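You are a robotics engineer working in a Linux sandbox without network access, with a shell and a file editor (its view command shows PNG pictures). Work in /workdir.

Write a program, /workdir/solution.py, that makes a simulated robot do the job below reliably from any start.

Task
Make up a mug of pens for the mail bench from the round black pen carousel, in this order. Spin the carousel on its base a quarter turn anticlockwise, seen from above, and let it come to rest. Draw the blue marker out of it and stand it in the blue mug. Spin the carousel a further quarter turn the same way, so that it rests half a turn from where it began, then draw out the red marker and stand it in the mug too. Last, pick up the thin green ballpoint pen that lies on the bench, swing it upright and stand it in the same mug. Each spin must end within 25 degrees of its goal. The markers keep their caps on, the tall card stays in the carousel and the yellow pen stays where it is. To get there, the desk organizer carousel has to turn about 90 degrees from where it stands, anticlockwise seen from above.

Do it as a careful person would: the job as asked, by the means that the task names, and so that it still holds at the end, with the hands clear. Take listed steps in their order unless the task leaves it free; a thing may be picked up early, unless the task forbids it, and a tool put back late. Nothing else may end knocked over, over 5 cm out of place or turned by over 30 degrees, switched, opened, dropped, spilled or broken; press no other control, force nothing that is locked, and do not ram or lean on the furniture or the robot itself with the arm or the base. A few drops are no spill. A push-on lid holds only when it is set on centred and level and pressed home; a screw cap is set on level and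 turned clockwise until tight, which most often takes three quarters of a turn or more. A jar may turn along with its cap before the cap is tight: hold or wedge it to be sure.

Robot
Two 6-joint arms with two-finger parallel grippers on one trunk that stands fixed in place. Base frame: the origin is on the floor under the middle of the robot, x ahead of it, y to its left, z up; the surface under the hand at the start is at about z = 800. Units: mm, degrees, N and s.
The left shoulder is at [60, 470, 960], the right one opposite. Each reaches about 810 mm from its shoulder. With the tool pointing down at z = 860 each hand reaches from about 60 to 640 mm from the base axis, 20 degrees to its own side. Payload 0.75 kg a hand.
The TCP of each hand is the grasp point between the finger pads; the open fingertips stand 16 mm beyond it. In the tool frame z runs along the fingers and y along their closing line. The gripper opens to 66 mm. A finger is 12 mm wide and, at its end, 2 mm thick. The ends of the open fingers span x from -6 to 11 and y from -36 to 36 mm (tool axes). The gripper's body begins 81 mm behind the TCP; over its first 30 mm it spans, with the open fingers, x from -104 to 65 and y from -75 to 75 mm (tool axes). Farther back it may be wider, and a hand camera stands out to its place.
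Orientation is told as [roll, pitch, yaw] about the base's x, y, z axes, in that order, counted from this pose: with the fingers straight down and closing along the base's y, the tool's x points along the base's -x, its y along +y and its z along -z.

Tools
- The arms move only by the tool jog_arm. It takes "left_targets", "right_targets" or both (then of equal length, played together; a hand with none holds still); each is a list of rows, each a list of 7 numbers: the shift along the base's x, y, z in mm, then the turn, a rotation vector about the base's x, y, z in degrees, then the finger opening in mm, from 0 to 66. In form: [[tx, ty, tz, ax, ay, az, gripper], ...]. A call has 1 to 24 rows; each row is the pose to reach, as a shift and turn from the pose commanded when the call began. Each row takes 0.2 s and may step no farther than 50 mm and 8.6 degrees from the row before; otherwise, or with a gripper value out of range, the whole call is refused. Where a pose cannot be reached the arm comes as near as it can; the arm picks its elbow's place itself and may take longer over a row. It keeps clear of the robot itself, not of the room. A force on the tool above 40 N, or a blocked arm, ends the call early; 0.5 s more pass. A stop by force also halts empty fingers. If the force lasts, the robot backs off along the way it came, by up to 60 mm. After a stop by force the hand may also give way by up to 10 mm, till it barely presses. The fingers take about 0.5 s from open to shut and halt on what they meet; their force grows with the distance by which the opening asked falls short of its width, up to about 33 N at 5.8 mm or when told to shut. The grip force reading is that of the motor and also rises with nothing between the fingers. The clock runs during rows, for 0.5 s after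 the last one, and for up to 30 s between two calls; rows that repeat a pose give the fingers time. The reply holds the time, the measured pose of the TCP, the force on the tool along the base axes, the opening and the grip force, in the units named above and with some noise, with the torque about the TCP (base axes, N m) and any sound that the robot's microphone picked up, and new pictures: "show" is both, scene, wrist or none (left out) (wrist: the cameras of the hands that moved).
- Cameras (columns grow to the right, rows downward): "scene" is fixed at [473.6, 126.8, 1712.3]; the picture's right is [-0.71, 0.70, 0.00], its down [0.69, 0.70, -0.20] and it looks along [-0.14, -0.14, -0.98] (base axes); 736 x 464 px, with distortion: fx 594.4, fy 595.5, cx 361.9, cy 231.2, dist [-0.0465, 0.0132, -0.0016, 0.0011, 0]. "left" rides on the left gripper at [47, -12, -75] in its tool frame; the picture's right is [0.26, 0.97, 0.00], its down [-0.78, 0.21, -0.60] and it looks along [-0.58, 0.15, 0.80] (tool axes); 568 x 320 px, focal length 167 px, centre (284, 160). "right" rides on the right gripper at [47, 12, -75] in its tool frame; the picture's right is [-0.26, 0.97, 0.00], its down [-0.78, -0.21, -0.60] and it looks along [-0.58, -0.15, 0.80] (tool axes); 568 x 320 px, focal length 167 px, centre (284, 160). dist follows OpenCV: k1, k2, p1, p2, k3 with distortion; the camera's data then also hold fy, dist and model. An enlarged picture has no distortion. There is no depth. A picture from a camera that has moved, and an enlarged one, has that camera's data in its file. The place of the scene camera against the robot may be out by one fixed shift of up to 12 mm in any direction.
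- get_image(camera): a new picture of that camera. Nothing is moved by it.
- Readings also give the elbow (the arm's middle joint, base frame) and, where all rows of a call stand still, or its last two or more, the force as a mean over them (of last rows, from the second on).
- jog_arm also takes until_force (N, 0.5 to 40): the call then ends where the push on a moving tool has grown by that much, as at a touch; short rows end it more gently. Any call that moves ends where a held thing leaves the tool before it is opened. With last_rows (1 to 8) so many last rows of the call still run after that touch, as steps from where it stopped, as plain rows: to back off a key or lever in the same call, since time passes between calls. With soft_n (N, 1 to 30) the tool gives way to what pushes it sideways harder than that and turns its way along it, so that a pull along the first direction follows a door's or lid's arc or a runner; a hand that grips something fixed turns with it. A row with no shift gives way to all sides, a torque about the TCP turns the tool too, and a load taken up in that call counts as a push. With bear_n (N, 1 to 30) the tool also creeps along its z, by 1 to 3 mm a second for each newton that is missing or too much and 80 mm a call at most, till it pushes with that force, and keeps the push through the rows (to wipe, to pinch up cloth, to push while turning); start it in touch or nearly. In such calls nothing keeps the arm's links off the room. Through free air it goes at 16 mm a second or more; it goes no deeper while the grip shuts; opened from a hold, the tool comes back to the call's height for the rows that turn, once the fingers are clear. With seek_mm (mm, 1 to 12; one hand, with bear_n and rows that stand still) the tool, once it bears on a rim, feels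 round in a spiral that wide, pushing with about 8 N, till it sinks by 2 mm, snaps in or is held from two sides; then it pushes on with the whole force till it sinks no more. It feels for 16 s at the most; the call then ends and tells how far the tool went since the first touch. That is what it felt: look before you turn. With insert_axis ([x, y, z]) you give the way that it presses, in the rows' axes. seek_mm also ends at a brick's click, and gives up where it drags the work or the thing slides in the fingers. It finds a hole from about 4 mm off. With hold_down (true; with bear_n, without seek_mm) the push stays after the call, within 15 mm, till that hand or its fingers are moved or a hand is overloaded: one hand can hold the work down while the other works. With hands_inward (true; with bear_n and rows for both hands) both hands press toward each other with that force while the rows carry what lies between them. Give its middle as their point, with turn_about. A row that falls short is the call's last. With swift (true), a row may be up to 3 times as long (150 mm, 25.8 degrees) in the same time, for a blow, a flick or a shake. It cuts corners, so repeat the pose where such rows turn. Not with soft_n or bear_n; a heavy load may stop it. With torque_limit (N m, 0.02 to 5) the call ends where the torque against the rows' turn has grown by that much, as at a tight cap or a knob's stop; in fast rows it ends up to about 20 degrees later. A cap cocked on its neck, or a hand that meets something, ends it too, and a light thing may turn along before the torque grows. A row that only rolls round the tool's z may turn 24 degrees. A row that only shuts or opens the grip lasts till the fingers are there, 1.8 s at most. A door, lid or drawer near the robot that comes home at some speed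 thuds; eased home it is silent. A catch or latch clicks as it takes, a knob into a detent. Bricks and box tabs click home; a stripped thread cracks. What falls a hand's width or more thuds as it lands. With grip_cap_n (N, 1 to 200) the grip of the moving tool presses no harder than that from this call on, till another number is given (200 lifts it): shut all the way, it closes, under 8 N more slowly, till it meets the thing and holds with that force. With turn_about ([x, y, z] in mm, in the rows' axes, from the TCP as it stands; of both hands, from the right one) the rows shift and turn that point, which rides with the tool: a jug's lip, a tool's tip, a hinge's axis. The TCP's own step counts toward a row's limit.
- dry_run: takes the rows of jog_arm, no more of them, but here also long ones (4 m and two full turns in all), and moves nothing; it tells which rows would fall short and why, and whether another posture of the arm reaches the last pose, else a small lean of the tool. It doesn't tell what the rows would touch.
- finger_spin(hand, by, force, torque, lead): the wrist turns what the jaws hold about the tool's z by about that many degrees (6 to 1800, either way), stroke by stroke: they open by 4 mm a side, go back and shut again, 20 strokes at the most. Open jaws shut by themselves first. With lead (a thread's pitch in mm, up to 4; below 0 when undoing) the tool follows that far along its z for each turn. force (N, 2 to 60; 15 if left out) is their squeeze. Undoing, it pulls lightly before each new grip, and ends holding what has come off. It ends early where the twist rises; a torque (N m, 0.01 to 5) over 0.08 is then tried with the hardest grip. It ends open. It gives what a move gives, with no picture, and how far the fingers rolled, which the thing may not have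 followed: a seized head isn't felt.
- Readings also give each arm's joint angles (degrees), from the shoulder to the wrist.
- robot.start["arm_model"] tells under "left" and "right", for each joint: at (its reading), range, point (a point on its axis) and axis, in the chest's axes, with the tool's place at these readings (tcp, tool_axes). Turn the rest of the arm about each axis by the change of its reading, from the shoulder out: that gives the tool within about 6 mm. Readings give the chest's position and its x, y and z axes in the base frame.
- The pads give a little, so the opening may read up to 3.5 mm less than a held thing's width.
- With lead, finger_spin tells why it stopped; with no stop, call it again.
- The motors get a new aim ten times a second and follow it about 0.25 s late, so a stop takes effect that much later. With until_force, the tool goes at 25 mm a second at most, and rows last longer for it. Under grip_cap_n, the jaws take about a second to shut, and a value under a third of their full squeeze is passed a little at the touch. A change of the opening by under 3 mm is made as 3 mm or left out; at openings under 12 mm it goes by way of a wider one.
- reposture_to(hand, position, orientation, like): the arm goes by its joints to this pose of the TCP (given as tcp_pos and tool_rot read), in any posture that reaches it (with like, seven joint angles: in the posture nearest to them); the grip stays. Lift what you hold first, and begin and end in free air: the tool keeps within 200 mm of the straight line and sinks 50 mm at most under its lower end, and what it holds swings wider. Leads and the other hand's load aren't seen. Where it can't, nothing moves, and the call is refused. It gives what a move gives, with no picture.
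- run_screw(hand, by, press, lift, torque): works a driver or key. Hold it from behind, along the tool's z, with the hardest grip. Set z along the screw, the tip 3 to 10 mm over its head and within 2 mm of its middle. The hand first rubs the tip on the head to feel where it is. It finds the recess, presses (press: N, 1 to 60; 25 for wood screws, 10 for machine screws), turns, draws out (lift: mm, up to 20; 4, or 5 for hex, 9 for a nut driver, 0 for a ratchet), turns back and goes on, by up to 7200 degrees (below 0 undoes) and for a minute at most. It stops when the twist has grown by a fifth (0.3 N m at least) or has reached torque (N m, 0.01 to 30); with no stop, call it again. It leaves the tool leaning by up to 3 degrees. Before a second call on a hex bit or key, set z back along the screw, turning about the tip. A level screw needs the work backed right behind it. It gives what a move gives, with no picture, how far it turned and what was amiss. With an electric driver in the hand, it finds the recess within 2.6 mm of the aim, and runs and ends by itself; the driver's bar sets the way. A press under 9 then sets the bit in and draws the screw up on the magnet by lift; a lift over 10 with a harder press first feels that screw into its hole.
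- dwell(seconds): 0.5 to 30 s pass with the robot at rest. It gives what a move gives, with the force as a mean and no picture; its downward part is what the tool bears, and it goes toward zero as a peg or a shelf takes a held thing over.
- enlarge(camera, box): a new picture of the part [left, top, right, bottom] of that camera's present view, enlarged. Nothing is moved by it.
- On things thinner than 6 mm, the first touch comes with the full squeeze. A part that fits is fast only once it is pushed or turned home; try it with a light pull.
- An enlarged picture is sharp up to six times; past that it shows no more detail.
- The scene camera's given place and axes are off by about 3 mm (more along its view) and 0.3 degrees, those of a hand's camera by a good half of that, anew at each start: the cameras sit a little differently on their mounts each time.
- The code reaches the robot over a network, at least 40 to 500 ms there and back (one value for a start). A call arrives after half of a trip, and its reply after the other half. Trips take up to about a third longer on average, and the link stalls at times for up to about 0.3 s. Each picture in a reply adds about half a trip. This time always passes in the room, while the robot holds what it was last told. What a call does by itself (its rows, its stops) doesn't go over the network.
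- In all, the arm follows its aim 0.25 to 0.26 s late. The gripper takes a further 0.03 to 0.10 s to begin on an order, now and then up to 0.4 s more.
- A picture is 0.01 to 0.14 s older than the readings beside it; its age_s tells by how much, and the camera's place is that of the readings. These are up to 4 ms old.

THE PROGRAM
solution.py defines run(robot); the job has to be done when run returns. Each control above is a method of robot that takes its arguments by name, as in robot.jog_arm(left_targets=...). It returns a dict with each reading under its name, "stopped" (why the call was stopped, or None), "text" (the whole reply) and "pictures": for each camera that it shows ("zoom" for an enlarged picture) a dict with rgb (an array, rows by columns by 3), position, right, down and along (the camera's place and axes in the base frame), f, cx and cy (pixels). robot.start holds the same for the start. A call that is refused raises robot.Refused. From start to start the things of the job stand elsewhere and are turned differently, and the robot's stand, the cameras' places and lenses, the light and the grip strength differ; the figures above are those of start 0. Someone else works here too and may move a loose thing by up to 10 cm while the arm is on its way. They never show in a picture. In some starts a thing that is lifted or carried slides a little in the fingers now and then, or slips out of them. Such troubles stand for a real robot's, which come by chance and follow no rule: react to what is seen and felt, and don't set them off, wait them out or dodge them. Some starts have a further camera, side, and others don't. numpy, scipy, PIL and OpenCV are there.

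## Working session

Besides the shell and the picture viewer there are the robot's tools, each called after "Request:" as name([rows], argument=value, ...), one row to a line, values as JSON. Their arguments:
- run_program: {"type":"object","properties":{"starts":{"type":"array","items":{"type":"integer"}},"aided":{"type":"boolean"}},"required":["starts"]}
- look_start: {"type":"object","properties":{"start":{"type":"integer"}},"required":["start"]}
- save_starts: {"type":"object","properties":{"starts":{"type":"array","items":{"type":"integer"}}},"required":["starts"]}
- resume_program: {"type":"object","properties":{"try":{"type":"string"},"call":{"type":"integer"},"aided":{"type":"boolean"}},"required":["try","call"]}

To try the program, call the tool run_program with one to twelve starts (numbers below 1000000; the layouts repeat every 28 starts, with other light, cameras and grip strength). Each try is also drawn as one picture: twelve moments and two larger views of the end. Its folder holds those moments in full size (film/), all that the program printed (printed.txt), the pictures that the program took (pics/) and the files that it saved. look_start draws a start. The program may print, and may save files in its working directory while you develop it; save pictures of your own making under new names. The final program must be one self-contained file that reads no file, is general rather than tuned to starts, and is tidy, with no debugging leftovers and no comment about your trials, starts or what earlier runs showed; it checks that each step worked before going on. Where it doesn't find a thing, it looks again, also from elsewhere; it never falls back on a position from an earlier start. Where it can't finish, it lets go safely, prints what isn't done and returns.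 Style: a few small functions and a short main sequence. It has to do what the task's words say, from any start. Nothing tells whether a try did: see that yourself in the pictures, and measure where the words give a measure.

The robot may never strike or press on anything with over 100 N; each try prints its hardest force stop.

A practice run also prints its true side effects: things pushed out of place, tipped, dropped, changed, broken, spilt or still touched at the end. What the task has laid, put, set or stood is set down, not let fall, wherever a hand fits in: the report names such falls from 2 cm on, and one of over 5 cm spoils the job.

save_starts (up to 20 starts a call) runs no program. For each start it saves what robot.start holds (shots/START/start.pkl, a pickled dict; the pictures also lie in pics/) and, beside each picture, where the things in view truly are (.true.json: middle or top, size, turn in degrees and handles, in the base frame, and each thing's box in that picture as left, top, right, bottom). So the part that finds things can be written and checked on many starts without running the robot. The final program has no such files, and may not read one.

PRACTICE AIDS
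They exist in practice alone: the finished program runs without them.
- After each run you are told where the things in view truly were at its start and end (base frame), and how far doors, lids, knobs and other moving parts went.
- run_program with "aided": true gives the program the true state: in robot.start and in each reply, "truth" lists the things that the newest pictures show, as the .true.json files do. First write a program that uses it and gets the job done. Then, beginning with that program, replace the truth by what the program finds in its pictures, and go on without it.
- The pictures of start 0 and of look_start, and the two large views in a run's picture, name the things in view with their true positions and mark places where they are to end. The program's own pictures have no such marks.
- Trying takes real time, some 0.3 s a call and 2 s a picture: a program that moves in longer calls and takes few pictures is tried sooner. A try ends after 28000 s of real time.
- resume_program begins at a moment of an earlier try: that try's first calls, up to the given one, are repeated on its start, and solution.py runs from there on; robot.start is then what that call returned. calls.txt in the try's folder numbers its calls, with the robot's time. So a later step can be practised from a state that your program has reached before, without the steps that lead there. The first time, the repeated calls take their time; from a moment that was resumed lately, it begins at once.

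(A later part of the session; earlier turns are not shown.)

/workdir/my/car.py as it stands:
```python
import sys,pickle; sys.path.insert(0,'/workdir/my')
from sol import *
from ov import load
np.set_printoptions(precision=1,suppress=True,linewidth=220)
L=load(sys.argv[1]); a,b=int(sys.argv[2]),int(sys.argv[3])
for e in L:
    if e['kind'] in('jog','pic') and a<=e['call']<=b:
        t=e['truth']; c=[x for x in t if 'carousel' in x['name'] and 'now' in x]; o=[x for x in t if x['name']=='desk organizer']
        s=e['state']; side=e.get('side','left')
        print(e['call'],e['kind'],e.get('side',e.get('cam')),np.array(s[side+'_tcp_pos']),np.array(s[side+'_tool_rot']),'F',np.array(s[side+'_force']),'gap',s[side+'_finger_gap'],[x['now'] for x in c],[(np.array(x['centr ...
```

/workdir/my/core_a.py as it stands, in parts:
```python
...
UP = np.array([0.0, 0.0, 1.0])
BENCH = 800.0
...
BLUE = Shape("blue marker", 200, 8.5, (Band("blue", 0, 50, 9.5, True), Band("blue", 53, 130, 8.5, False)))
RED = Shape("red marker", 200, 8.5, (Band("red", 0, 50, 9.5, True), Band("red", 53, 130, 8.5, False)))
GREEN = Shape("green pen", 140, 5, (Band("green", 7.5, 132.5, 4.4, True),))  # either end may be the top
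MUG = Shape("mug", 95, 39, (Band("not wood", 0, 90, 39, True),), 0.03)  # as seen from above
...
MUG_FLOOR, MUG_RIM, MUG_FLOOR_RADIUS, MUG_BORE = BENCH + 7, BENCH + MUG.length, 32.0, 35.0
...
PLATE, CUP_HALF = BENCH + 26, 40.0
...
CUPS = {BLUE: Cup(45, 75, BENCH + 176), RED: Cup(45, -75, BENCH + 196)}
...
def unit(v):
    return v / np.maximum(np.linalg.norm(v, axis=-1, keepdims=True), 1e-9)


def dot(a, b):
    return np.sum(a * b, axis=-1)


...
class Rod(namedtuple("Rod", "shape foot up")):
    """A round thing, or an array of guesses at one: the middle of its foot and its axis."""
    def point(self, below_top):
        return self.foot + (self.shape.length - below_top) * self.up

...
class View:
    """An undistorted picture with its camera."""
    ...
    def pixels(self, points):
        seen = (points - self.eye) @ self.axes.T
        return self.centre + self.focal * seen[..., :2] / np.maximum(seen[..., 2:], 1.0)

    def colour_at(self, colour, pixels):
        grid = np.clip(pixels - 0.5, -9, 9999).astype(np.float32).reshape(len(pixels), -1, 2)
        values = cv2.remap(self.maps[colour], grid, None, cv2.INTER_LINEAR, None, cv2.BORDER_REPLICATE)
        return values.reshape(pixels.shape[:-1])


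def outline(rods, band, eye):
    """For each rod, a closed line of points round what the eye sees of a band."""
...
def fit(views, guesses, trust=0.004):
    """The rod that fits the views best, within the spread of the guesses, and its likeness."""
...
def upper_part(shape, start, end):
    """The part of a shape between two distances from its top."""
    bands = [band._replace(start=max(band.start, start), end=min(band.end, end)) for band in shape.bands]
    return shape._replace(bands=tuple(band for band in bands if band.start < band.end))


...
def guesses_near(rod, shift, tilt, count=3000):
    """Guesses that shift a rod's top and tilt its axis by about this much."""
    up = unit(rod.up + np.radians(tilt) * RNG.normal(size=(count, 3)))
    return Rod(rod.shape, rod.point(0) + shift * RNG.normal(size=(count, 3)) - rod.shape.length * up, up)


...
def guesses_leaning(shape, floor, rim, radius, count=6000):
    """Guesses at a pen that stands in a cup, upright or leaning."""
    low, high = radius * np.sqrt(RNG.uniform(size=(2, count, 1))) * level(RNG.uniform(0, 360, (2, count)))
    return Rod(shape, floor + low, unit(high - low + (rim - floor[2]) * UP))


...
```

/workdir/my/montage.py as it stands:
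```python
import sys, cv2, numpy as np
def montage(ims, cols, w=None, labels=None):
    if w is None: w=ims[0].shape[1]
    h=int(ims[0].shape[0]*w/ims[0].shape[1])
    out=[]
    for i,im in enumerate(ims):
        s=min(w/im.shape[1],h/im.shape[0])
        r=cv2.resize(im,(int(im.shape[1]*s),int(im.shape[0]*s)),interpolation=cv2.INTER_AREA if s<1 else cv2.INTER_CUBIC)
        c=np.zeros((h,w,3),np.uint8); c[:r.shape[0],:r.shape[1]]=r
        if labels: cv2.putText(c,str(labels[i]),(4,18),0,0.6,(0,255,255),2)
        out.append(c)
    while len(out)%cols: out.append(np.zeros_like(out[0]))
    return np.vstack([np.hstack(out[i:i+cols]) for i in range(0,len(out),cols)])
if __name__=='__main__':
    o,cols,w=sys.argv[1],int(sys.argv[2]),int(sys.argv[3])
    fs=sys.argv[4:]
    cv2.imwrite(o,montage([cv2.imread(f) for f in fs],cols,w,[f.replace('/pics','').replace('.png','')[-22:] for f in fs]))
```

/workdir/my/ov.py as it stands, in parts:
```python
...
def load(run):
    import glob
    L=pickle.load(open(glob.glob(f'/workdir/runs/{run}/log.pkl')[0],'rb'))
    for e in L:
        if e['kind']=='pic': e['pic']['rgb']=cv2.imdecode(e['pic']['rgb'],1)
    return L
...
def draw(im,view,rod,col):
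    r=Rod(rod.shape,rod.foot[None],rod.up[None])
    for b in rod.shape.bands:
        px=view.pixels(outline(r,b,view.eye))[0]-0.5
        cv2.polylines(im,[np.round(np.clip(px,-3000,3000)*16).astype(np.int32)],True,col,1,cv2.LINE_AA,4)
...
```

View /tmp/ov.png

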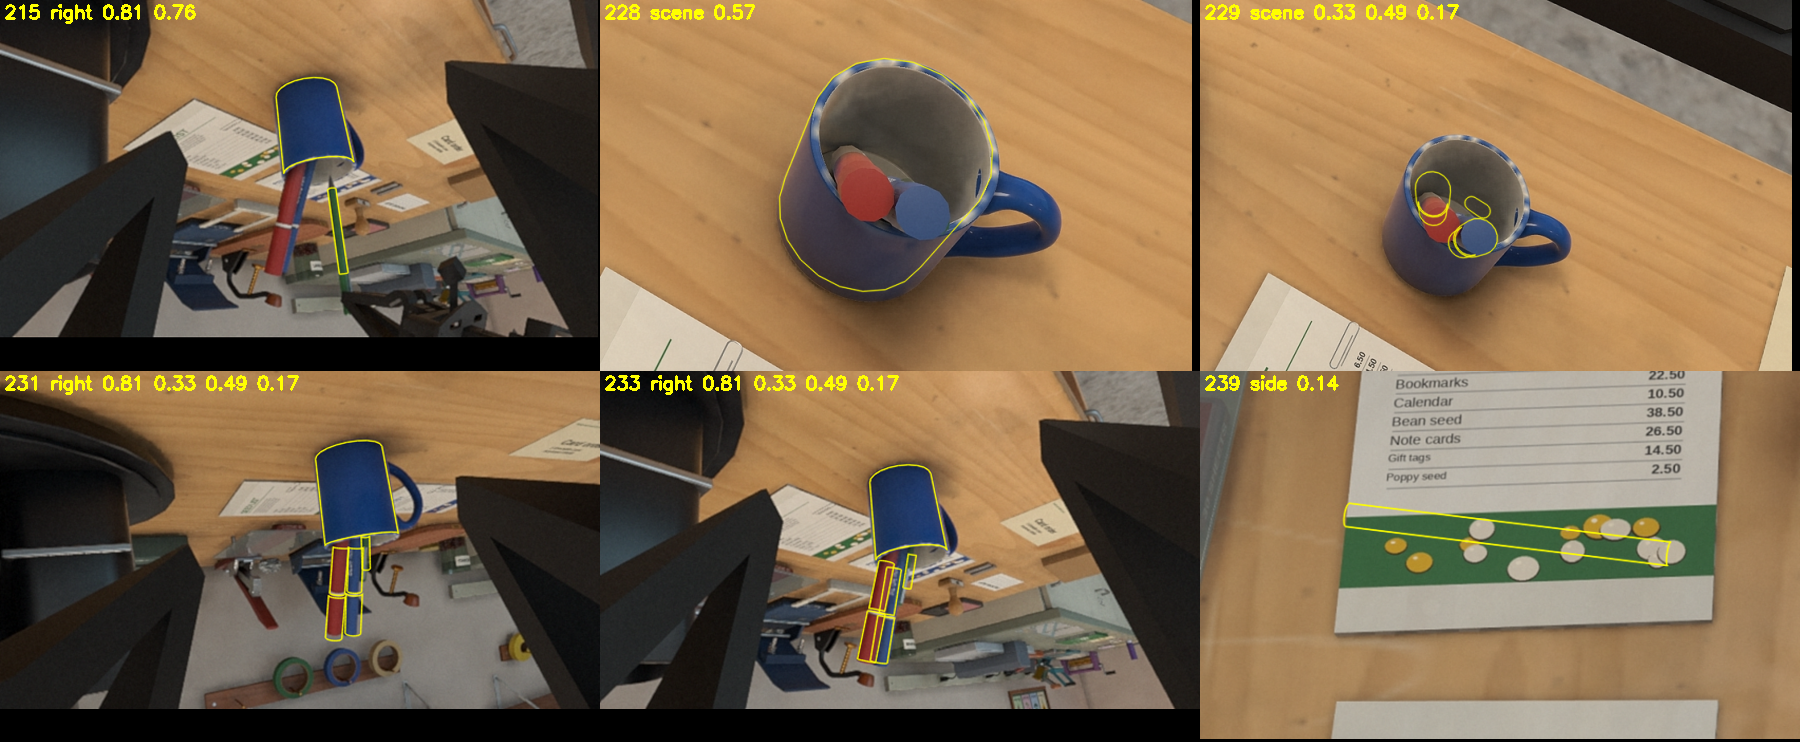

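```bash
cd /workdir; cat > my/t_single.py <<'E'
import sys,pickle,glob; sys.path.insert(0,'/workdir/my')
from replay import *
res={}
for pat in sys.argv[1:]:
  for f in sorted(glob.glob(f'/workdir/runs/{pat}*/log.pkl')):
    run=f.split('/')[-2]; L=load(run); P={e['call']:e for e in L if e['kind']=='pic'}
    S={}
    for e in L:
        if e['kind']=='fit' and e['who']=='find' and e['shape'][0]=='mug': bel=e['foot']*(1,1,0)+BENCH*UP
        if e['kind']=='fit' and e['who']=='survey_mug': S.setdefault(e['call'],[]).append((e,bel))
    done=set()
    for call,es in S.items():
        names=tuple(e['shape'][0] for e,_ in es)
        if names in done: continue
        done.add(names); e,bel=es[0]; views=[]
        for c,(eye,axes) in zip(e['pics'],e['cams']):
            v=View(P[c]['pic']); v.eye,v.axes=eye,axes; views.append(v)
        out=''
        for shape in (BLUE,RED,GREEN):
            if len(names)<3 and shape.name in names: continue
            g=guesses_leaning(upper_part(shape,0,shape.length-MUG.length),bel*(1,1,0)+MUG_FLOOR*UP,MUG_RIM,MUG_BORE-shape.radius,2500)
            out+=f" {shape.name[:3]}{'+' if shape.name in names else '-'} "+' '.join('%.2f'%fit([v],g)[1] for v in views)
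        print(run,call,out,flush=True)
E
(OMP_NUM_THREADS=1 python3 my/t_single.py 014 012 > /tmp/s1.txt &  OMP_NUM_THREADS=1 python3 my/t_single.py 015 > /tmp/s2.txt; wait); cat /tmp/s1.txt /tmp/s2.txt
```

```text
014_start14 77  red- 0.00 -0.00 0.00 gre- 0.00 0.00 0.00
014_start14 163  gre- 0.01 0.00 0.00
014_start14 218  blu+ 0.50 0.63 0.40 red+ 0.51 0.70 0.82 gre+ 0.13 0.75 0.73
014_start15 93  red- 0.00 0.16 0.01 gre- 0.02 0.00 0.00
014_start15 227  gre- 0.01 0.00 0.00
014_start15 287  blu+ 0.56 0.62 0.57 red+ 0.69 0.74 0.60 gre+ 0.59 0.89 0.79
014_start16 90  red- 0.00 0.00 0.00 gre- 0.02 0.01 0.03
014_start16 172  gre- 0.03 0.01 0.02
014_start16 231  blu+ 0.50 0.38 0.14 red+ 0.58 0.82 0.82 gre+ 0.60 0.80 0.46
014_start17 86  red- 0.00 0.09 0.01 gre- 0.03 0.00 0.01
014_start17 173  gre- 0.02 0.00 0.01
014_start17 228  blu+ 0.51 0.40 0.34 red+ 0.64 0.74 0.82 gre+ 0.24 0.93 0.82
014_start18 82  red- 0.00 0.07 0.01 gre- 0.00 0.00 0.02
014_start18 166  gre- 0.01 0.00 0.01
014_start18 228  blu+ 0.43 0.71 0.69 red+ 0.53 0.71 0.59 gre+ 0.27 0.88 0.84
014_start19 82  red- 0.00 0.00 0.01 gre- 0.00 0.00 0.01
014_start19 161  gre- 0.00 0.00 0.01
014_start19 218  blu+ 0.30 0.37 0.42 red+ 0.59 0.82 0.83 gre+ 0.79 0.68 0.84
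014_start20 82  red- 0.00 0.08 0.01 gre- 0.16 0.00 0.01
014_start20 164  gre- 0.16 0.00 0.01
014_start20 230  blu+ 0.37 0.42 0.22 red+ 0.88 0.74 0.83 gre+ 0.67 0.70 0.79
012_start3 84  red- 0.00 0.06 0.01 gre- 0.00 0.00 0.00
012_start3 161  gre- 0.00 0.00 0.01
012_start3 248  blu+ 0.20 0.65 0.45 red+ 0.55 0.79 0.83 gre+ 0.77 0.73 0.84
012_start8 77  red- 0.00 0.06 0.01 gre- 0.01 0.02 0.03
012_start8 155  gre- 0.04 0.01 0.03
012_start8 236  blu+ 0.49 0.35 0.26 red+ 0.46 0.63 0.69 gre+ 0.69 0.57 0.81
015_start21 90  red- 0.00 0.07 0.00 gre- 0.03 0.02 0.01
015_start21 182  gre- 0.03 0.01 0.01
015_start21 244  blu+ 0.76 0.56 0.78 red+ 0.51 0.79 0.53 gre+ 0.63 0.64 0.76
015_start22 93  red- 0.00 0.00 0.00 gre- 0.02 0.01 0.02
015_start22 167  gre- 0.02 0.01 0.01
015_start22 225  blu+ 0.85 0.27 0.35 red+ 0.35 0.82 0.78 gre+ 0.70 0.91 0.83
015_start23 86  red- 0.00 0.07 0.01 gre- 0.01 0.00 0.02
015_start23 163  gre- 0.01 0.00 0.01
015_start23 221  blu+ 0.51 0.49 0.35 red+ 0.36 0.78 0.81 gre+ 0.66 0.87 0.64
015_start24 85  red- 0.00 0.04 0.00 gre- 0.03 0.02 0.02
015_start24 160  gre- 0.04 0.01 0.02
015_start24 218  blu+ 0.55 0.34 0.17 red+ 0.66 0.78 0.79 gre+ 0.79 0.58 0.36
015_start25 87  red- 0.00 0.08 0.02 gre- 0.00 -0.00 0.01
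015_start25 178  gre- 0.00 0.00 0.00
015_start25 241  blu+ 0.27 0.67 0.43 red+ 0.56 0.76 0.80 gre+ 0.67 0.92 0.81
015_start26 94  red- 0.00 0.00 0.00 gre- 0.00 0.00 0.00
015_start26 187  gre- 0.00 0.00 0.00
015_start26 258  blu+ 0.50 0.54 0.81 red+ 0.68 0.58 0.72 gre+ 0.45 0.86 0.85
015_start27 89  red- 0.00 0.00 0.00 gre- 0.02 0.00 0.01
015_start27 171  gre- 0.01 0.01 0.01
015_start27 233  blu+ 0.78 0.60 0.43 red+ 0.79 0.77 0.84 gre+ 0.02 0.36 0.36
015_start43 93  red- 0.00 0.13 0.02 gre- 0.01 0.00 0.00
015_start43 175  gre- 0.01 0.00 0.00
015_start43 240  blu+ 0.50 0.73 0.67 red+ 0.66 0.75 0.63 gre+ 0.79 0.88 0.80
015_start44 85  red- 0.00 0.00 0.00 gre- 0.01 -0.00 0.00
015_start44 168  gre- 0.02 0.00 0.00
015_start44 236  blu+ 0.49 0.42 0.17 red+ 0.64 0.79 0.84 gre+ 0.18 0.89 0.81
015_start47 77  red- 0.00 0.00 0.00 gre- 0.00 -0.00 0.00
015_start47 160  gre- 0.00 0.00 0.00
015_start47 212  blu+ 0.30 0.62 0.46 red+ 0.57 0.60 0.71 gre+ 0.76 0.51 0.74
```

```bash
cd /workdir; cat > my/t_aim2.py <<'E'
import sys,pickle,glob; sys.path.insert(0,'/workdir/my')
from replay import *
from ov import draw, montage
def like2(view, rods, cut):
    scale = view.focal / np.median(np.linalg.norm(rods.foot - view.eye, axis=1))
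    total = length = 0
    for band in rods.shape.bands:
        line = view.pixels(outline(rods, band, view.eye))
        step = np.roll(line, -1, 1) - np.roll(line, 1, 1)
        shown = np.all((line > 2) & (line < view.size - 2), -1)
        weight = np.minimum(np.linalg.norm(step, axis=-1), view.size[1] / 4)
        if cut: weight[:,21:32]=0
        inward = unit(step[..., ::-1] * [-1, 1])
        for offset in np.geomspace(1, max(0.5 * scale * min(band.radius, 25), 2), 3):
            contrast = (view.colour_at(band.colour, line + offset * inward) - view.colour_at(band.colour, line - offset * inward))
            total, length = total + dot(contrast, weight * shown), length + weight.sum(1)
    return total / length
col=sys.argv[1]; shape={'red':RED,'blue':BLUE}[col]; ims=[];labs=[]
for f in sorted(sum([glob.glob(f'/workdir/runs/{p}*/log.pkl') for p in sys.argv[2:]],[])):
    run=f.split('/')[-2]; L=load(run); P={e['call']:e for e in L if e['kind']=='pic'}
    F=[e for e in L if e['kind']=='fit' and e['who']=='aim' and e['shape'][0].startswith(col)]
    for mode in 'AB':
        sol.likeness=lambda v,r:like2(v,r,mode=='B')
        rod=Rod(shape,*F[0]['mean']); out=''
        for n,e in enumerate(F):
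            v=View(P[e['call']]['pic']); h=shape.length-(CUPS[shape].rim-PLATE)
            rod,s=fit([v],guesses_near(rod._replace(shape=upper_part(shape,0,h if mode=='A' else h-6)),18 if n<len(F)-1 else 5,2))
            out+=f" {rod.point(0)} {s:.2f}"
            if mode=='B':
                im=(255*(P[e['call']]['pic']['rgb'][...,::-1]/255.)**0.6).astype(np.uint8).copy(); draw(im,v,rod,(0,255,255))
                c=v.pixels(rod.point(12)).astype(int); hh=int(v.focal*0.3)
                ims.append(cv2.copyMakeBorder(im,hh,hh,hh,hh,0)[c[1]:c[1]+2*hh,c[0]:c[0]+2*hh]); labs.append(f"{run[9:]} {e['call']} {s:.2f}")
        print(run,mode,out)
cv2.imwrite(f'/tmp/ov_{col}.png',montage(ims,9,200,labs))
E
(OMP_NUM_THREADS=1 python3 my/t_aim2.py red 012 014 015 > /tmp/s1.txt &  OMP_NUM_THREADS=1 python3 my/t_aim2.py blue 012 014 015 > /tmp/s2.txt; wait); cat /tmp/s1.txt /tmp/s2.txt
```

```text
012_start3 A  [ 503.5   66.9 1027.4] 0.84 [ 503.8   63.4 1026.4] 0.82
012_start3 B  [ 504.3   65.8 1027.6] 0.86 [ 505.4   61.2 1026.6] 0.85
012_start8 A  [ 514.1   71.7 1035.9] 0.87 [ 516.9   68.6 1034.6] 0.84
012_start8 B  [ 515.3   70.  1035.9] 0.90 [ 518.2   67.1 1034.7] 0.87
014_start14 A  [ 492.7   54.9 1024.1] 0.86 [ 494.8   53.9 1022.4] 0.84
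014_start14 B  [ 493.    54.5 1023.9] 0.87 [ 496.8   51.3 1022.6] 0.86
014_start15 A  [ 494.8    0.4 1020.2] 0.78 [ 501.    -7.8 1023.5] 0.79 [ 495.5   -1.4 1020.1] 0.79 [ 503.   -10.3 1024.3] 0.77 [ 496.6   -2.5 1020.2] 0.80 [ 500.1   -7.1 1022.7] 0.81
014_start15 B  [ 490.3    7.4 1019.4] 0.89 [ 498.4   -3.9 1022.3] 0.87 [ 491.5    5.8 1019.6] 0.90 [ 499.2   -4.2 1022.5] 0.87 [ 491.8    5.5 1019.2] 0.89 [ 498.3   -3.7 1021.4] 0.88
014_start16 A  [ 568.1  122.4 1039.4] 0.89 [ 561.5  126.3 1041.4] 0.81 [ 563.   124.8 1038.3] 0.81
014_start16 B  [ 568.   122.4 1039.3] 0.93 [ 565.1  121.1 1042.2] 0.89 [ 567.6  119.8 1038.3] 0.87
014_start17 A  [ 490.8   56.5 1020.9] 0.90 [ 495.4   47.8 1023.2] 0.84
014_start17 B  [ 491.7   54.7 1020.8] 0.92 [ 495.5   47.7 1023.1] 0.88
014_start18 A  [ 558.5   45.9 1032.4] 0.84 [ 555.7   51.7 1029.9] 0.78
014_start18 B  [ 555.4   50.4 1031.6] 0.91 [ 556.5   51.1 1029.9] 0.83
014_start19 A  [ 576.6   45.9 1040.1] 0.72 [ 569.6   54.2 1033.7] 0.84 [ 579.7   45.6 1036.9] 0.72
014_start19 B  [ 573.    50.3 1035.9] 0.90 [ 571.7   51.9 1033.8] 0.92 [ 575.3   49.9 1034.5] 0.85
014_start20 A  [ 562.    56.3 1029.8] 0.90 [ 557.3   60.  1030.2] 0.81
014_start20 B  [ 560.8   57.9 1029.6] 0.94 [ 559.5   57.5 1030.5] 0.86
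015_start21 A  [ 489.    52.  1009.6] 0.85 [ 489.7   41.  1012.7] 0.87 [ 493.8   30.3 1024.2] 0.53
015_start21 B  [ 490.3   49.4 1009.7] 0.87 [ 489.4   42.5 1012.4] 0.91 [ 490.8   37.3 1019.5] 0.69
015_start22 A  [ 506.4   60.2 1033.7] 0.88 [ 503.3   59.9 1032.7] 0.85
015_start22 B  [ 506.    61.4 1033. ] 0.87 [ 505.4   56.1 1032.5] 0.87
015_start23 A  [ 501.5   56.2 1032.4] 0.86 [ 505.3   54.1 1029.9] 0.81
015_start23 B  [ 503.1   53.3 1032.7] 0.88 [ 508.2   49.7 1030.4] 0.87
015_start24 A  [ 498.6   58.7 1026.8] 0.87 [ 502.8   56.2 1024.7] 0.83
015_start24 B  [ 499.5   57.  1026.7] 0.90 [ 505.4   52.3 1025. ] 0.88
015_start25 A  [ 547.3  102.1 1025.1] 0.85 [ 552.7   96.  1026.8] 0.82
015_start25 B  [ 549.4   98.8 1025.1] 0.91 [ 555.4   92.9 1027.4] 0.89
015_start26 A  [ 492.9  114.  1016.7] 0.89 [ 496.3  100.8 1018.6] 0.84
015_start26 B  [ 493.3  111.3 1016.4] 0.93 [ 495.7  103.  1018.4] 0.83
015_start27 A  [ 495.7  112.  1032.3] 0.84 [ 497.7  110.7 1030.2] 0.79
015_start27 B  [ 494.9  116.7 1032.1] 0.84 [ 498.2  111.5 1031. ] 0.75
015_start43 A  [ 494.4   -5.1 1019.2] 0.82 [ 495.8   -6.8 1021.8] 0.81
015_start43 B  [ 493.5   -3.2 1018.4] 0.88 [ 495.5   -5.7 1021.3] 0.87
015_start44 A  [ 565.7  125.5 1038.4] 0.89 [ 560.1  130.  1041.3] 0.87 [ 561.2  126.4 1038. ] 0.81
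015_start44 B  [ 565.4  125.7 1038.2] 0.94 [ 562.8  126.1 1041.7] 0.94 [ 564.   123.  1038.2] 0.87
015_start47 A  [ 588.9   33.5 1038.1] 0.70 [ 572.5   50.6 1031.9] 0.82 [ 575.4   49.3 1031. ] 0.74 [ 572.9   49.7 1032.1] 0.81 [ 582.4   42.5 1035. ] 0.78
015_start47 B  [ 571.    53.2 1032.5] 0.90 [ 570.7   53.2 1031.2] 0.88 [ 576.8   47.8 1031.3] 0.90 [ 569.6   54.3 1030.9] 0.90 [ 579.2   45.7 1033.3] 0.85
012_start3 A  [ 445.7   36.8 1026. ] 0.89 [ 444.9   34.2 1026.6] 0.88
012_start3 B  [ 446.    36.2 1026.2] 0.90 [ 445.7   32.8 1027.2] 0.90
012_start8 A  [ 455.6   37.  1035.7] 0.90 [ 455.2   35.  1033.8] 0.88
012_start8 B  [ 456.6   35.2 1035.9] 0.91 [ 455.8   34.  1034.3] 0.88
014_start14 A  [ 434.2   20.6 1024.2] 0.87 [ 436.9   20.2 1023.6] 0.81
014_start14 B  [ 433.4   22.7 1023.9] 0.86 [ 437.5   19.1 1023.6] 0.83
014_start15 A  [ 436.7  -25.4 1020.1] 0.87 [ 438.1  -26.9 1020.9] 0.83
014_start15 B  [ 437.7  -27.7 1019.9] 0.87 [ 440.   -30.6 1021.8] 0.87
014_start16 A  [ 506.9   88.6 1040.6] 0.88 [ 505.9   87.  1043. ] 0.88 [ 504.6   85.4 1039.4] 0.88
014_start16 B  [ 506.1   89.7 1040.3] 0.90 [ 505.    89.3 1042.3] 0.90 [ 504.5   85.5 1039. ] 0.89
014_start17 A  [ 436.8   30.  1021.7] 0.86 [ 437.8   28.1 1022.3] 0.83
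014_start17 B  [ 436.4   31.  1021.2] 0.86 [ 438.6   26.3 1022.6] 0.86
014_start18 A  [ 487.4   18.3 1028.9] 0.94 [ 488.6   19.7 1027.9] 0.87
014_start18 B  [ 487.8   17.1 1029. ] 0.93 [ 489.9   17.2 1028.3] 0.90
014_start19 A  [ 492.2   29.3 1031.5] 0.81 [ 493.8   28.5 1031.1] 0.80
014_start19 B  [ 490.7   34.7 1030.6] 0.82 [ 493.2   29.6 1030.8] 0.84
014_start20 A  [ 493.4   33.6 1031. ] 0.84 [ 493.5   32.4 1030.5] 0.81
014_start20 B  [ 491.    39.1 1030.1] 0.87 [ 493.4   32.5 1030.4] 0.86
015_start21 A  [ 424.1   21.  1011.6] 0.90 [ 421.    17.9 1015.5] 0.85 [ 423.6   15.3 1019.3] 0.87
015_start21 B  [ 423.8   21.8 1011.6] 0.90 [ 420.6   18.9 1015. ] 0.88 [ 424.7   13.2 1019.8] 0.89
015_start22 A  [ 452.5   34.4 1032.2] 0.93 [ 451.2   32.8 1032.5] 0.93
015_start22 B  [ 453.5   32.3 1032.5] 0.93 [ 451.7   30.8 1033.1] 0.93
015_start23 A  [ 442.9   26.2 1032.2] 0.73 [ 444.3   26.7 1030.4] 0.76
015_start23 B  [ 439.8   33.3 1031.4] 0.78 [ 443.4   28.5 1029.5] 0.80
015_start24 A  [ 442.2   26.2 1026.6] 0.84 [ 444.7   27.1 1024.1] 0.87
015_start24 B  [ 441.9   27.  1026.3] 0.86 [ 445.2   26.4 1024. ] 0.90
015_start25 A  [ 483.4   65.9 1025. ] 0.91 [ 486.1   64.5 1026.1] 0.85
015_start25 B  [ 482.7   67.5 1024.9] 0.90 [ 486.6   63.3 1026.6] 0.87
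015_start26 A  [ 433.6   82.2 1019.6] 0.86 [ 434.2   79.6 1021.5] 0.87
015_start26 B  [ 434.1   81.  1019.6] 0.88 [ 435.2   77.3 1021.9] 0.89
015_start27 A  [ 444.9   84.3 1030.9] 0.82 [ 447.    84.4 1029.9] 0.84
015_start27 B  [ 443.6   89.1 1030.4] 0.84 [ 447.4   83.6 1030. ] 0.88
015_start43 A  [ 438.5  -23.8 1028.5] 0.84 [ 441.6  -24.7 1026.9] 0.84
015_start43 B  [ 436.3  -22.6 1028.2] 0.86 [ 439.7  -23.8 1026.4] 0.87
015_start44 A  [ 505.5   92.5 1040.2] 0.80 [ 505.3   91.1 1042.5] 0.85 [ 504.3   89.  1039.5] 0.83
015_start44 B  [ 504.    94.9 1039.7] 0.84 [ 503.8   94.5 1041.8] 0.85 [ 503.8   90.6 1038.8] 0.82
015_start47 A  [ 501.3   22.8 1029.7] 0.82 [ 503.1   22.2 1029.4] 0.80
015_start47 B  [ 500.9   23.8 1029.3] 0.84 [ 503.6   21.1 1029.3] 0.83
```

View /tmp/ov_red.png

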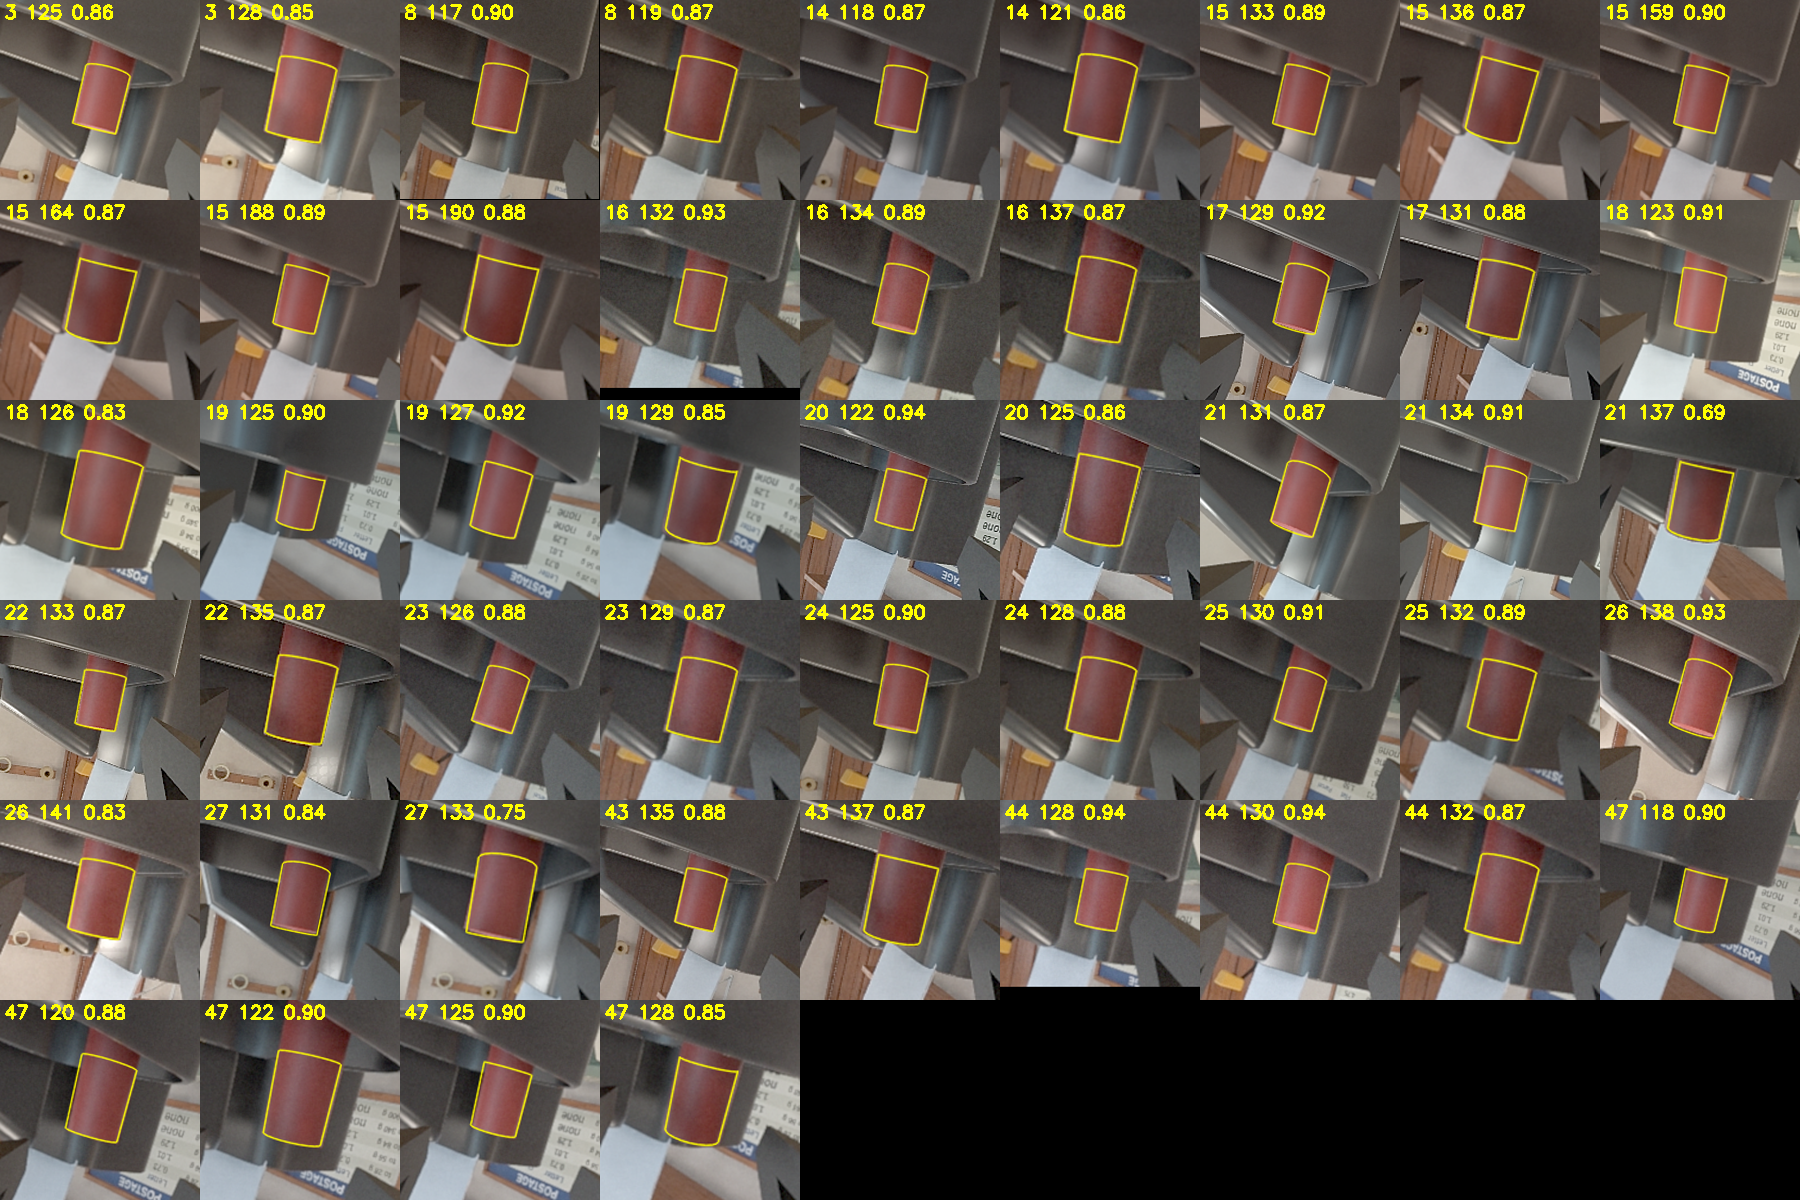

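```bash
cd /workdir; OMP_NUM_THREADS=1 python3 my/car.py 015_start47 1 26; head -12 runs/015_start47/printed.txt | cut -c1-200; OMP_NUM_THREADS=1 python3 my/car.py 014_start19 7 22; grep -h "^  \[[45]\] find" runs/01[245]*/printed.txt | cut -c1-150
```

```text
1 jog left [ 376.4  182.9 1092.9] [-0.1  0.1  0.1] F [-14.   12.4 -10.5] gap 66.1 [0.0] [(array([580., -30., 810.]), 90.0)]
2 jog left [ 262.   478.4 1132.8] [ -0.1 -19.2   0. ] F [ 7.6 -1.6  9.9] gap 66.1 [0.0] [(array([580., -30., 810.]), 90.0)]
3 jog right [ 263.3 -397.7 1106.2] [  0.6 -20.2   9.9] F [8.  4.8 7.1] gap 66.1 [0.0] []
4 pic scene [ 262.   478.5 1132.8] [ -0.2 -19.2   0.1] F [ 7.5 -2.   9.7] gap 66.1 [0.0] []
5 pic scene [ 262.   478.5 1132.8] [ -0.2 -19.2   0.1] F [ 7.5 -2.   9.7] gap 66.1 [0.0] []
6 pic scene [ 262.   478.5 1132.8] [ -0.2 -19.2   0.1] F [ 7.5 -2.   9.7] gap 66.1 [0.0] []
7 jog right [ 263.  -397.9 1105.5] [  0.9 -20.    9.8] F [6.7 5.8 5.5] gap 0.0 [0.0] []
8 jog right [ 406.6   33.5 1019.5] [ -2.8 -72.6  12.7] F [ -5.4 -18.1  -0.6] gap 0.0 [0.0] [(array([580., -30., 810.]), 90.0)]
9 jog right [ 408.7   39.7 1027.1] [ -1.  -73.2  11.1] F [ -6.4 -19.2  -0.9] gap 0.0 [0.0] [(array([580., -30., 810.]), 90.0)]
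10 pic scene [ 262.   478.5 1132.8] [ -0.2 -19.2   0.1] F [ 8.2 -1.1  8.8] gap 66.1 [0.0] [(array([580., -30., 810.]), 90.0)]
11 jog right [ 493.    57.6 1024.6] [  0.8 -73.1   9.8] F [-14.4 -21.5  -1.2] gap 0.0 [0.7] [(array([582., -31., 810.]), 90.0)]
12 jog right [502.5  30.3 999.6] [ -4.1 -59.3  13.3] F [-0.6  1.3 -9. ] gap 0.0 [10.8] [(array([590., -35., 810.]), 91.0)]
13 jog right [ 494.5    2.5 1040.1] [  0.9 -47.   12.5] F [-2.1 -3.  -8.3] gap 0.0 [18.1] [(array([591., -36., 810.]), 92.0)]
14 jog right [ 486.   -22.  1040.1] [  0.4 -45.4  17.7] F [13.3 22.5  4.3] gap 0.0 [28.3] [(array([591., -36., 810.]), 92.0)]
15 jog right [ 487.3  -48.3 1035.1] [  0.6 -44.6  22.2] F [13.4 18.8  3.3] gap 0.0 [42.9] [(array([591., -36., 810.]), 92.0)]
16 jog right [ 498.   -70.2 1034. ] [  0.4 -44.8  26.5] F [13.6 16.4  3.2] gap 0.0 [56.8] [(array([591., -36., 810.]), 92.0)]
17 jog right [ 507.2  -88.2 1033.3] [  0.4 -45.   31.2] F [14.9 16.4  3.1] gap 0.0 [67.5] [(array([591., -36., 810.]), 92.0)]
18 pic scene [ 262.   478.5 1132.7] [ -0.2 -19.2   0.1] F [ 7.3 -2.3  8.7] gap 66.1 [67.5] [(array([591., -36., 810.]), 92.0)]
19 jog right [ 518.4 -100.5 1032.6] [  1.  -44.9  33.6] F [ 8.7  9.2 -0.3] gap 0.0 [76.5] [(array([591., -36., 810.]), 92.0)]
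20 jog right [ 530.1 -111.  1039.4] [ -0.1 -45.5  37.7] F [-8.2 -5.4 -7.1] gap 0.0 [85.8] [(array([591., -36., 810.]), 92.0)]
21 jog right [ 461.6 -163.  1060.9] [ -0.1 -45.4  37.8] F [12.8 12.1  3.1] gap 0.0 [85.8] [(array([591., -36., 810.]), 92.0)]
22 jog right [ 261.2 -401.7 1114.7] [ -0.2 -21.9  10.3] F [5.7 4.6 6.1] gap 0.0 [85.8] []
23 jog right [ 260.1 -401.9 1113.9] [ -0.3 -21.6  10.4] F [ 6.  -0.1  1.9] gap 65.7 [85.8] []
24 pic scene [ 262.   478.5 1132.7] [ -0.2 -19.2   0.1] F [ 7.  -1.5 10.7] gap 66.1 [85.8] []
25 pic scene [ 262.   478.5 1132.7] [ -0.2 -19.2   0.1] F [ 7.  -1.5 10.7] gap 66.1 [85.8] []
26 pic scene [ 262.   478.5 1132.7] [ -0.2 -19.2   0.1] F [ 7.  -1.5 10.7] gap 66.1 [85.8] []
  [4] find          scene carousel    s=0.42 foot [580.7 -36.  800. ] up% [  0.   0. 100.] 
  [5] find          scene carousel    s=0.29 foot [579.4 -34.3 800. ] up% [  0.   0. 100.] 
  [6] angle 0 true [0.0]
  [6] t=7.5 >push_round
  [10] watch_carousel scene carousel    s=0.36 foot [580.1 -34.6 800. ] up% [  0.   0. 100.] | foot err [ 0.1 -4.6  0. ] top err [ 0.1 -4.6  0. ]
  [10] angle 1 true [0.0]
  [18] watch_carousel scene carousel    s=0.30 foot [588.4 -42.4 800. ] up% [  0.   0. 100.] | foot err [-2.6 -6.4  0. ] top err [-2.6 -6.4  0. ]
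  [18] angle 67 true [67.5]
  [24] find          scene carousel    s=0.37 foot [590.6 -41.4 800. ] up% [  0.   0. 100.] 
  [25] find          scene carousel    s=0.25 foot [590.3 -40.6 800. ] up% [  0.   0. 100.] 
  [26] angle 87 true [85.8]
  [26] t=44.8 >survey_mug
7 jog right [ 261.1 -398.  1106.1] [  0.6 -20.1  10.2] F [6.3 1.2 4.7] gap 0.0 [0.0] []
8 jog right [ 404.3   36.7 1018.6] [ -1.2 -72.6  11.7] F [ -4.9 -18.3  -0.3] gap 0.0 [0.0] [(array([580., -30., 810.]), 90.0)]
9 jog right [ 405.4   39.8 1027.8] [ -0.4 -73.   10.9] F [ -4.4 -19.3  -0.5] gap 0.0 [0.0] [(array([580., -30., 810.]), 90.0)]
10 pic scene [ 262.   478.7 1133.2] [ -0.6 -19.6  -0.1] F [ 7.7 -1.1  9.1] gap 66.1 [0.0] [(array([580., -30., 810.]), 90.0)]
11 jog right [ 488.9   57.4 1025.1] [ -0.6 -73.3  11.2] F [-12.9 -21.6  -0.9] gap 0.0 [-0.0] [(array([580., -30., 810.]), 90.0)]
12 jog right [493.4  37.4 997.9] [ -3.1 -59.   13.1] F [-4.5 -1.2 -9.8] gap 0.0 [11.2] [(array([581., -31., 810.]), 90.0)]
13 jog right [ 492.7    2.1 1039.3] [  0.1 -47.2  13.2] F [ 1.   1.1 -8.3] gap 0.0 [21.0] [(array([584., -33., 810.]), 91.0)]
14 jog right [ 483.2  -20.7 1042.7] [  0.7 -45.2  18. ] F [14.2 21.3  4.1] gap 0.0 [30.4] [(array([584., -33., 810.]), 91.0)]
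15 jog right [ 484.9  -45.8 1034.8] [  0.5 -44.8  22.4] F [12.5 19.   3.4] gap 0.0 [46.0] [(array([584., -33., 810.]), 91.0)]
16 jog right [ 494.7  -68.7 1033.6] [  0.8 -45.1  26.7] F [13.  17.1  2.9] gap 0.0 [60.4] [(array([584., -33., 810.]), 91.0)]
17 jog right [ 505.8  -85.1 1033.5] [  0.4 -44.7  31.2] F [14.7 14.5  4.4] gap 0.0 [71.3] [(array([584., -33., 810.]), 91.0)]
18 pic scene [ 262.   478.7 1133.2] [ -0.6 -19.6  -0.1] F [ 9.1 -0.7  9.5] gap 66.1 [71.3] [(array([584., -33., 810.]), 91.0)]
19 jog right [ 514.8  -95.1 1033.3] [  0.1 -45.1  34.2] F [14.7 15.   3.1] gap 0.0 [79.3] [(array([584., -33., 810.]), 91.0)]
20 jog right [ 522.9 -105.4 1033.2] [  0.2 -44.9  36.6] F [-1.1  0.8 -4.7] gap 0.0 [86.3] [(array([584., -33., 810.]), 91.0)]
21 jog right [ 455.5 -158.5 1062. ] [  0.2 -45.6  36.6] F [13.   8.9  2.8] gap 0.0 [86.4] [(array([584., -33., 810.]), 91.0)]
22 jog right [ 258.7 -400.8 1113.7] [  0.1 -21.6   9.9] F [5.9 5.1 7.3] gap 0.0 [86.4] []
  [4] find          scene carousel    s=0.30 foot [526.5 -32.7 800. ] up% [  0.   0. 100.] 
  [5] find          scene carousel    s=0.24 foot [524.1 -33.3 800. ] up% [  0.   0. 100.] 
  [4] find          scene carousel    s=0.47 foot [529.3 -29.8 800. ] up% [  0.   0. 100.] 
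  [5] find          scene carousel    s=0.38 foot [530.4 -29.5 800. ] up% [  0.   0. 100.] 
  [4] find          scene carousel    s=0.52 foot [528.1 -27.9 800. ] up% [  0.   0. 100.] 
  [5] find          scene carousel    s=0.45 foot [527.1 -28.7 800. ] up% [  0.   0. 100.] 
  [4] find          scene carousel    s=0.70 foot [524.4 -81.9 800. ] up% [  0.   0. 100.] 
  [5] find          scene carousel    s=0.71 foot [524.1 -83.7 800. ] up% [  0.   0. 100.] 
  [4] find          scene carousel    s=0.76 foot [583.1  21.4 800. ] up% [  0.   0. 100.] 
  [5] find          scene carousel    s=0.75 foot [583.5  20.2 800. ] up% [  0.   0. 100.] 
  [4] find          scene carousel    s=0.47 foot [531.2 -28.1 800. ] up% [  0.   0. 100.] 
  [5] find          scene carousel    s=0.45 foot [530.5 -26.6 800. ] up% [  0.   0. 100.] 
  [4] find          scene carousel    s=0.69 foot [585.5 -32.1 800. ] up% [  0.   0. 100.] 
  [5] find          scene carousel    s=0.72 foot [585.1 -32.2 800. ] up% [  0.   0. 100.] 
  [4] find          scene carousel    s=0.69 foot [577.6 -30.9 800. ] up% [  0.   0. 100.] 
  [5] find          scene carousel    s=0.74 foot [576.2 -30.6 800. ] up% [  0.   0. 100.] 
  [4] find          scene carousel    s=0.65 foot [581.3 -30.3 800. ] up% [  0.   0. 100.] 
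  [5] find          scene carousel    s=0.67 foot [581.  -30.2 800. ] up% [  0.   0. 100.] 
  [4] find          scene carousel    s=0.71 foot [533.9 -30.1 800. ] up% [  0.   0. 100.] 
  [5] find          scene carousel    s=0.65 foot [532.8 -31.7 800. ] up% [  0.   0. 100.] 
  [4] find          scene carousel    s=0.50 foot [524.9 -28.7 800. ] up% [  0.   0. 100.] 
  [5] find          scene carousel    s=0.49 foot [524.6 -28.8 800. ] up% [  0.   0. 100.] 
  [4] find          scene carousel    s=0.67 foot [528.7 -36.1 800. ] up% [  0.   0. 100.] 
  [5] find          scene carousel    s=0.60 foot [529.6 -36.9 800. ] up% [  0.   0. 100.] 
  [4] find          scene carousel    s=0.70 foot [526.5 -33.4 800. ] up% [  0.   0. 100.] 
  [5] find          scene carousel    s=0.79 foot [527.9 -33.9 800. ] up% [  0.   0. 100.] 
  [4] find          scene carousel    s=0.55 foot [580.   22.8 800. ] up% [  0.   0. 100.] 
  [5] find          scene carousel    s=0.40 foot [578.   23.5 800. ] up% [  0.   0. 100.] 
  [4] find          scene carousel    s=0.76 foot [527.2  19.6 800. ] up% [  0.   0. 100.] 
  [5] find          scene carousel    s=0.84 foot [528.   17.8 800. ] up% [  0.   0. 100.] 
  [4] find          scene carousel    s=0.72 foot [527.5  19.7 800. ] up% [  0.   0. 100.] 
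  [5] find          scene carousel    s=0.67 foot [526.5  20.  800. ] up% [  0.   0. 100.] 
  [4] find          scene carousel    s=0.65 foot [516.8 -83.9 800. ] up% [  0.   0. 100.] 
  [5] find          scene carousel    s=0.66 foot [517.8 -85.6 800. ] up% [  0.   0. 100.] 
  [4] find          scene carousel    s=0.77 foot [577.6  20.5 800. ] up% [  0.   0. 100.] 
  [5] find          scene carousel    s=0.73 foot [577.9  19.6 800. ] up% [  0.   0. 100.] 
  [4] find          scene carousel    s=0.42 foot [580.7 -36.  800. ] up% [  0.   0. 100.] 
  [5] find          scene carousel    s=0.29 foot [579.4 -34.3 800. ] up% [  0.   0. 100.] 
```

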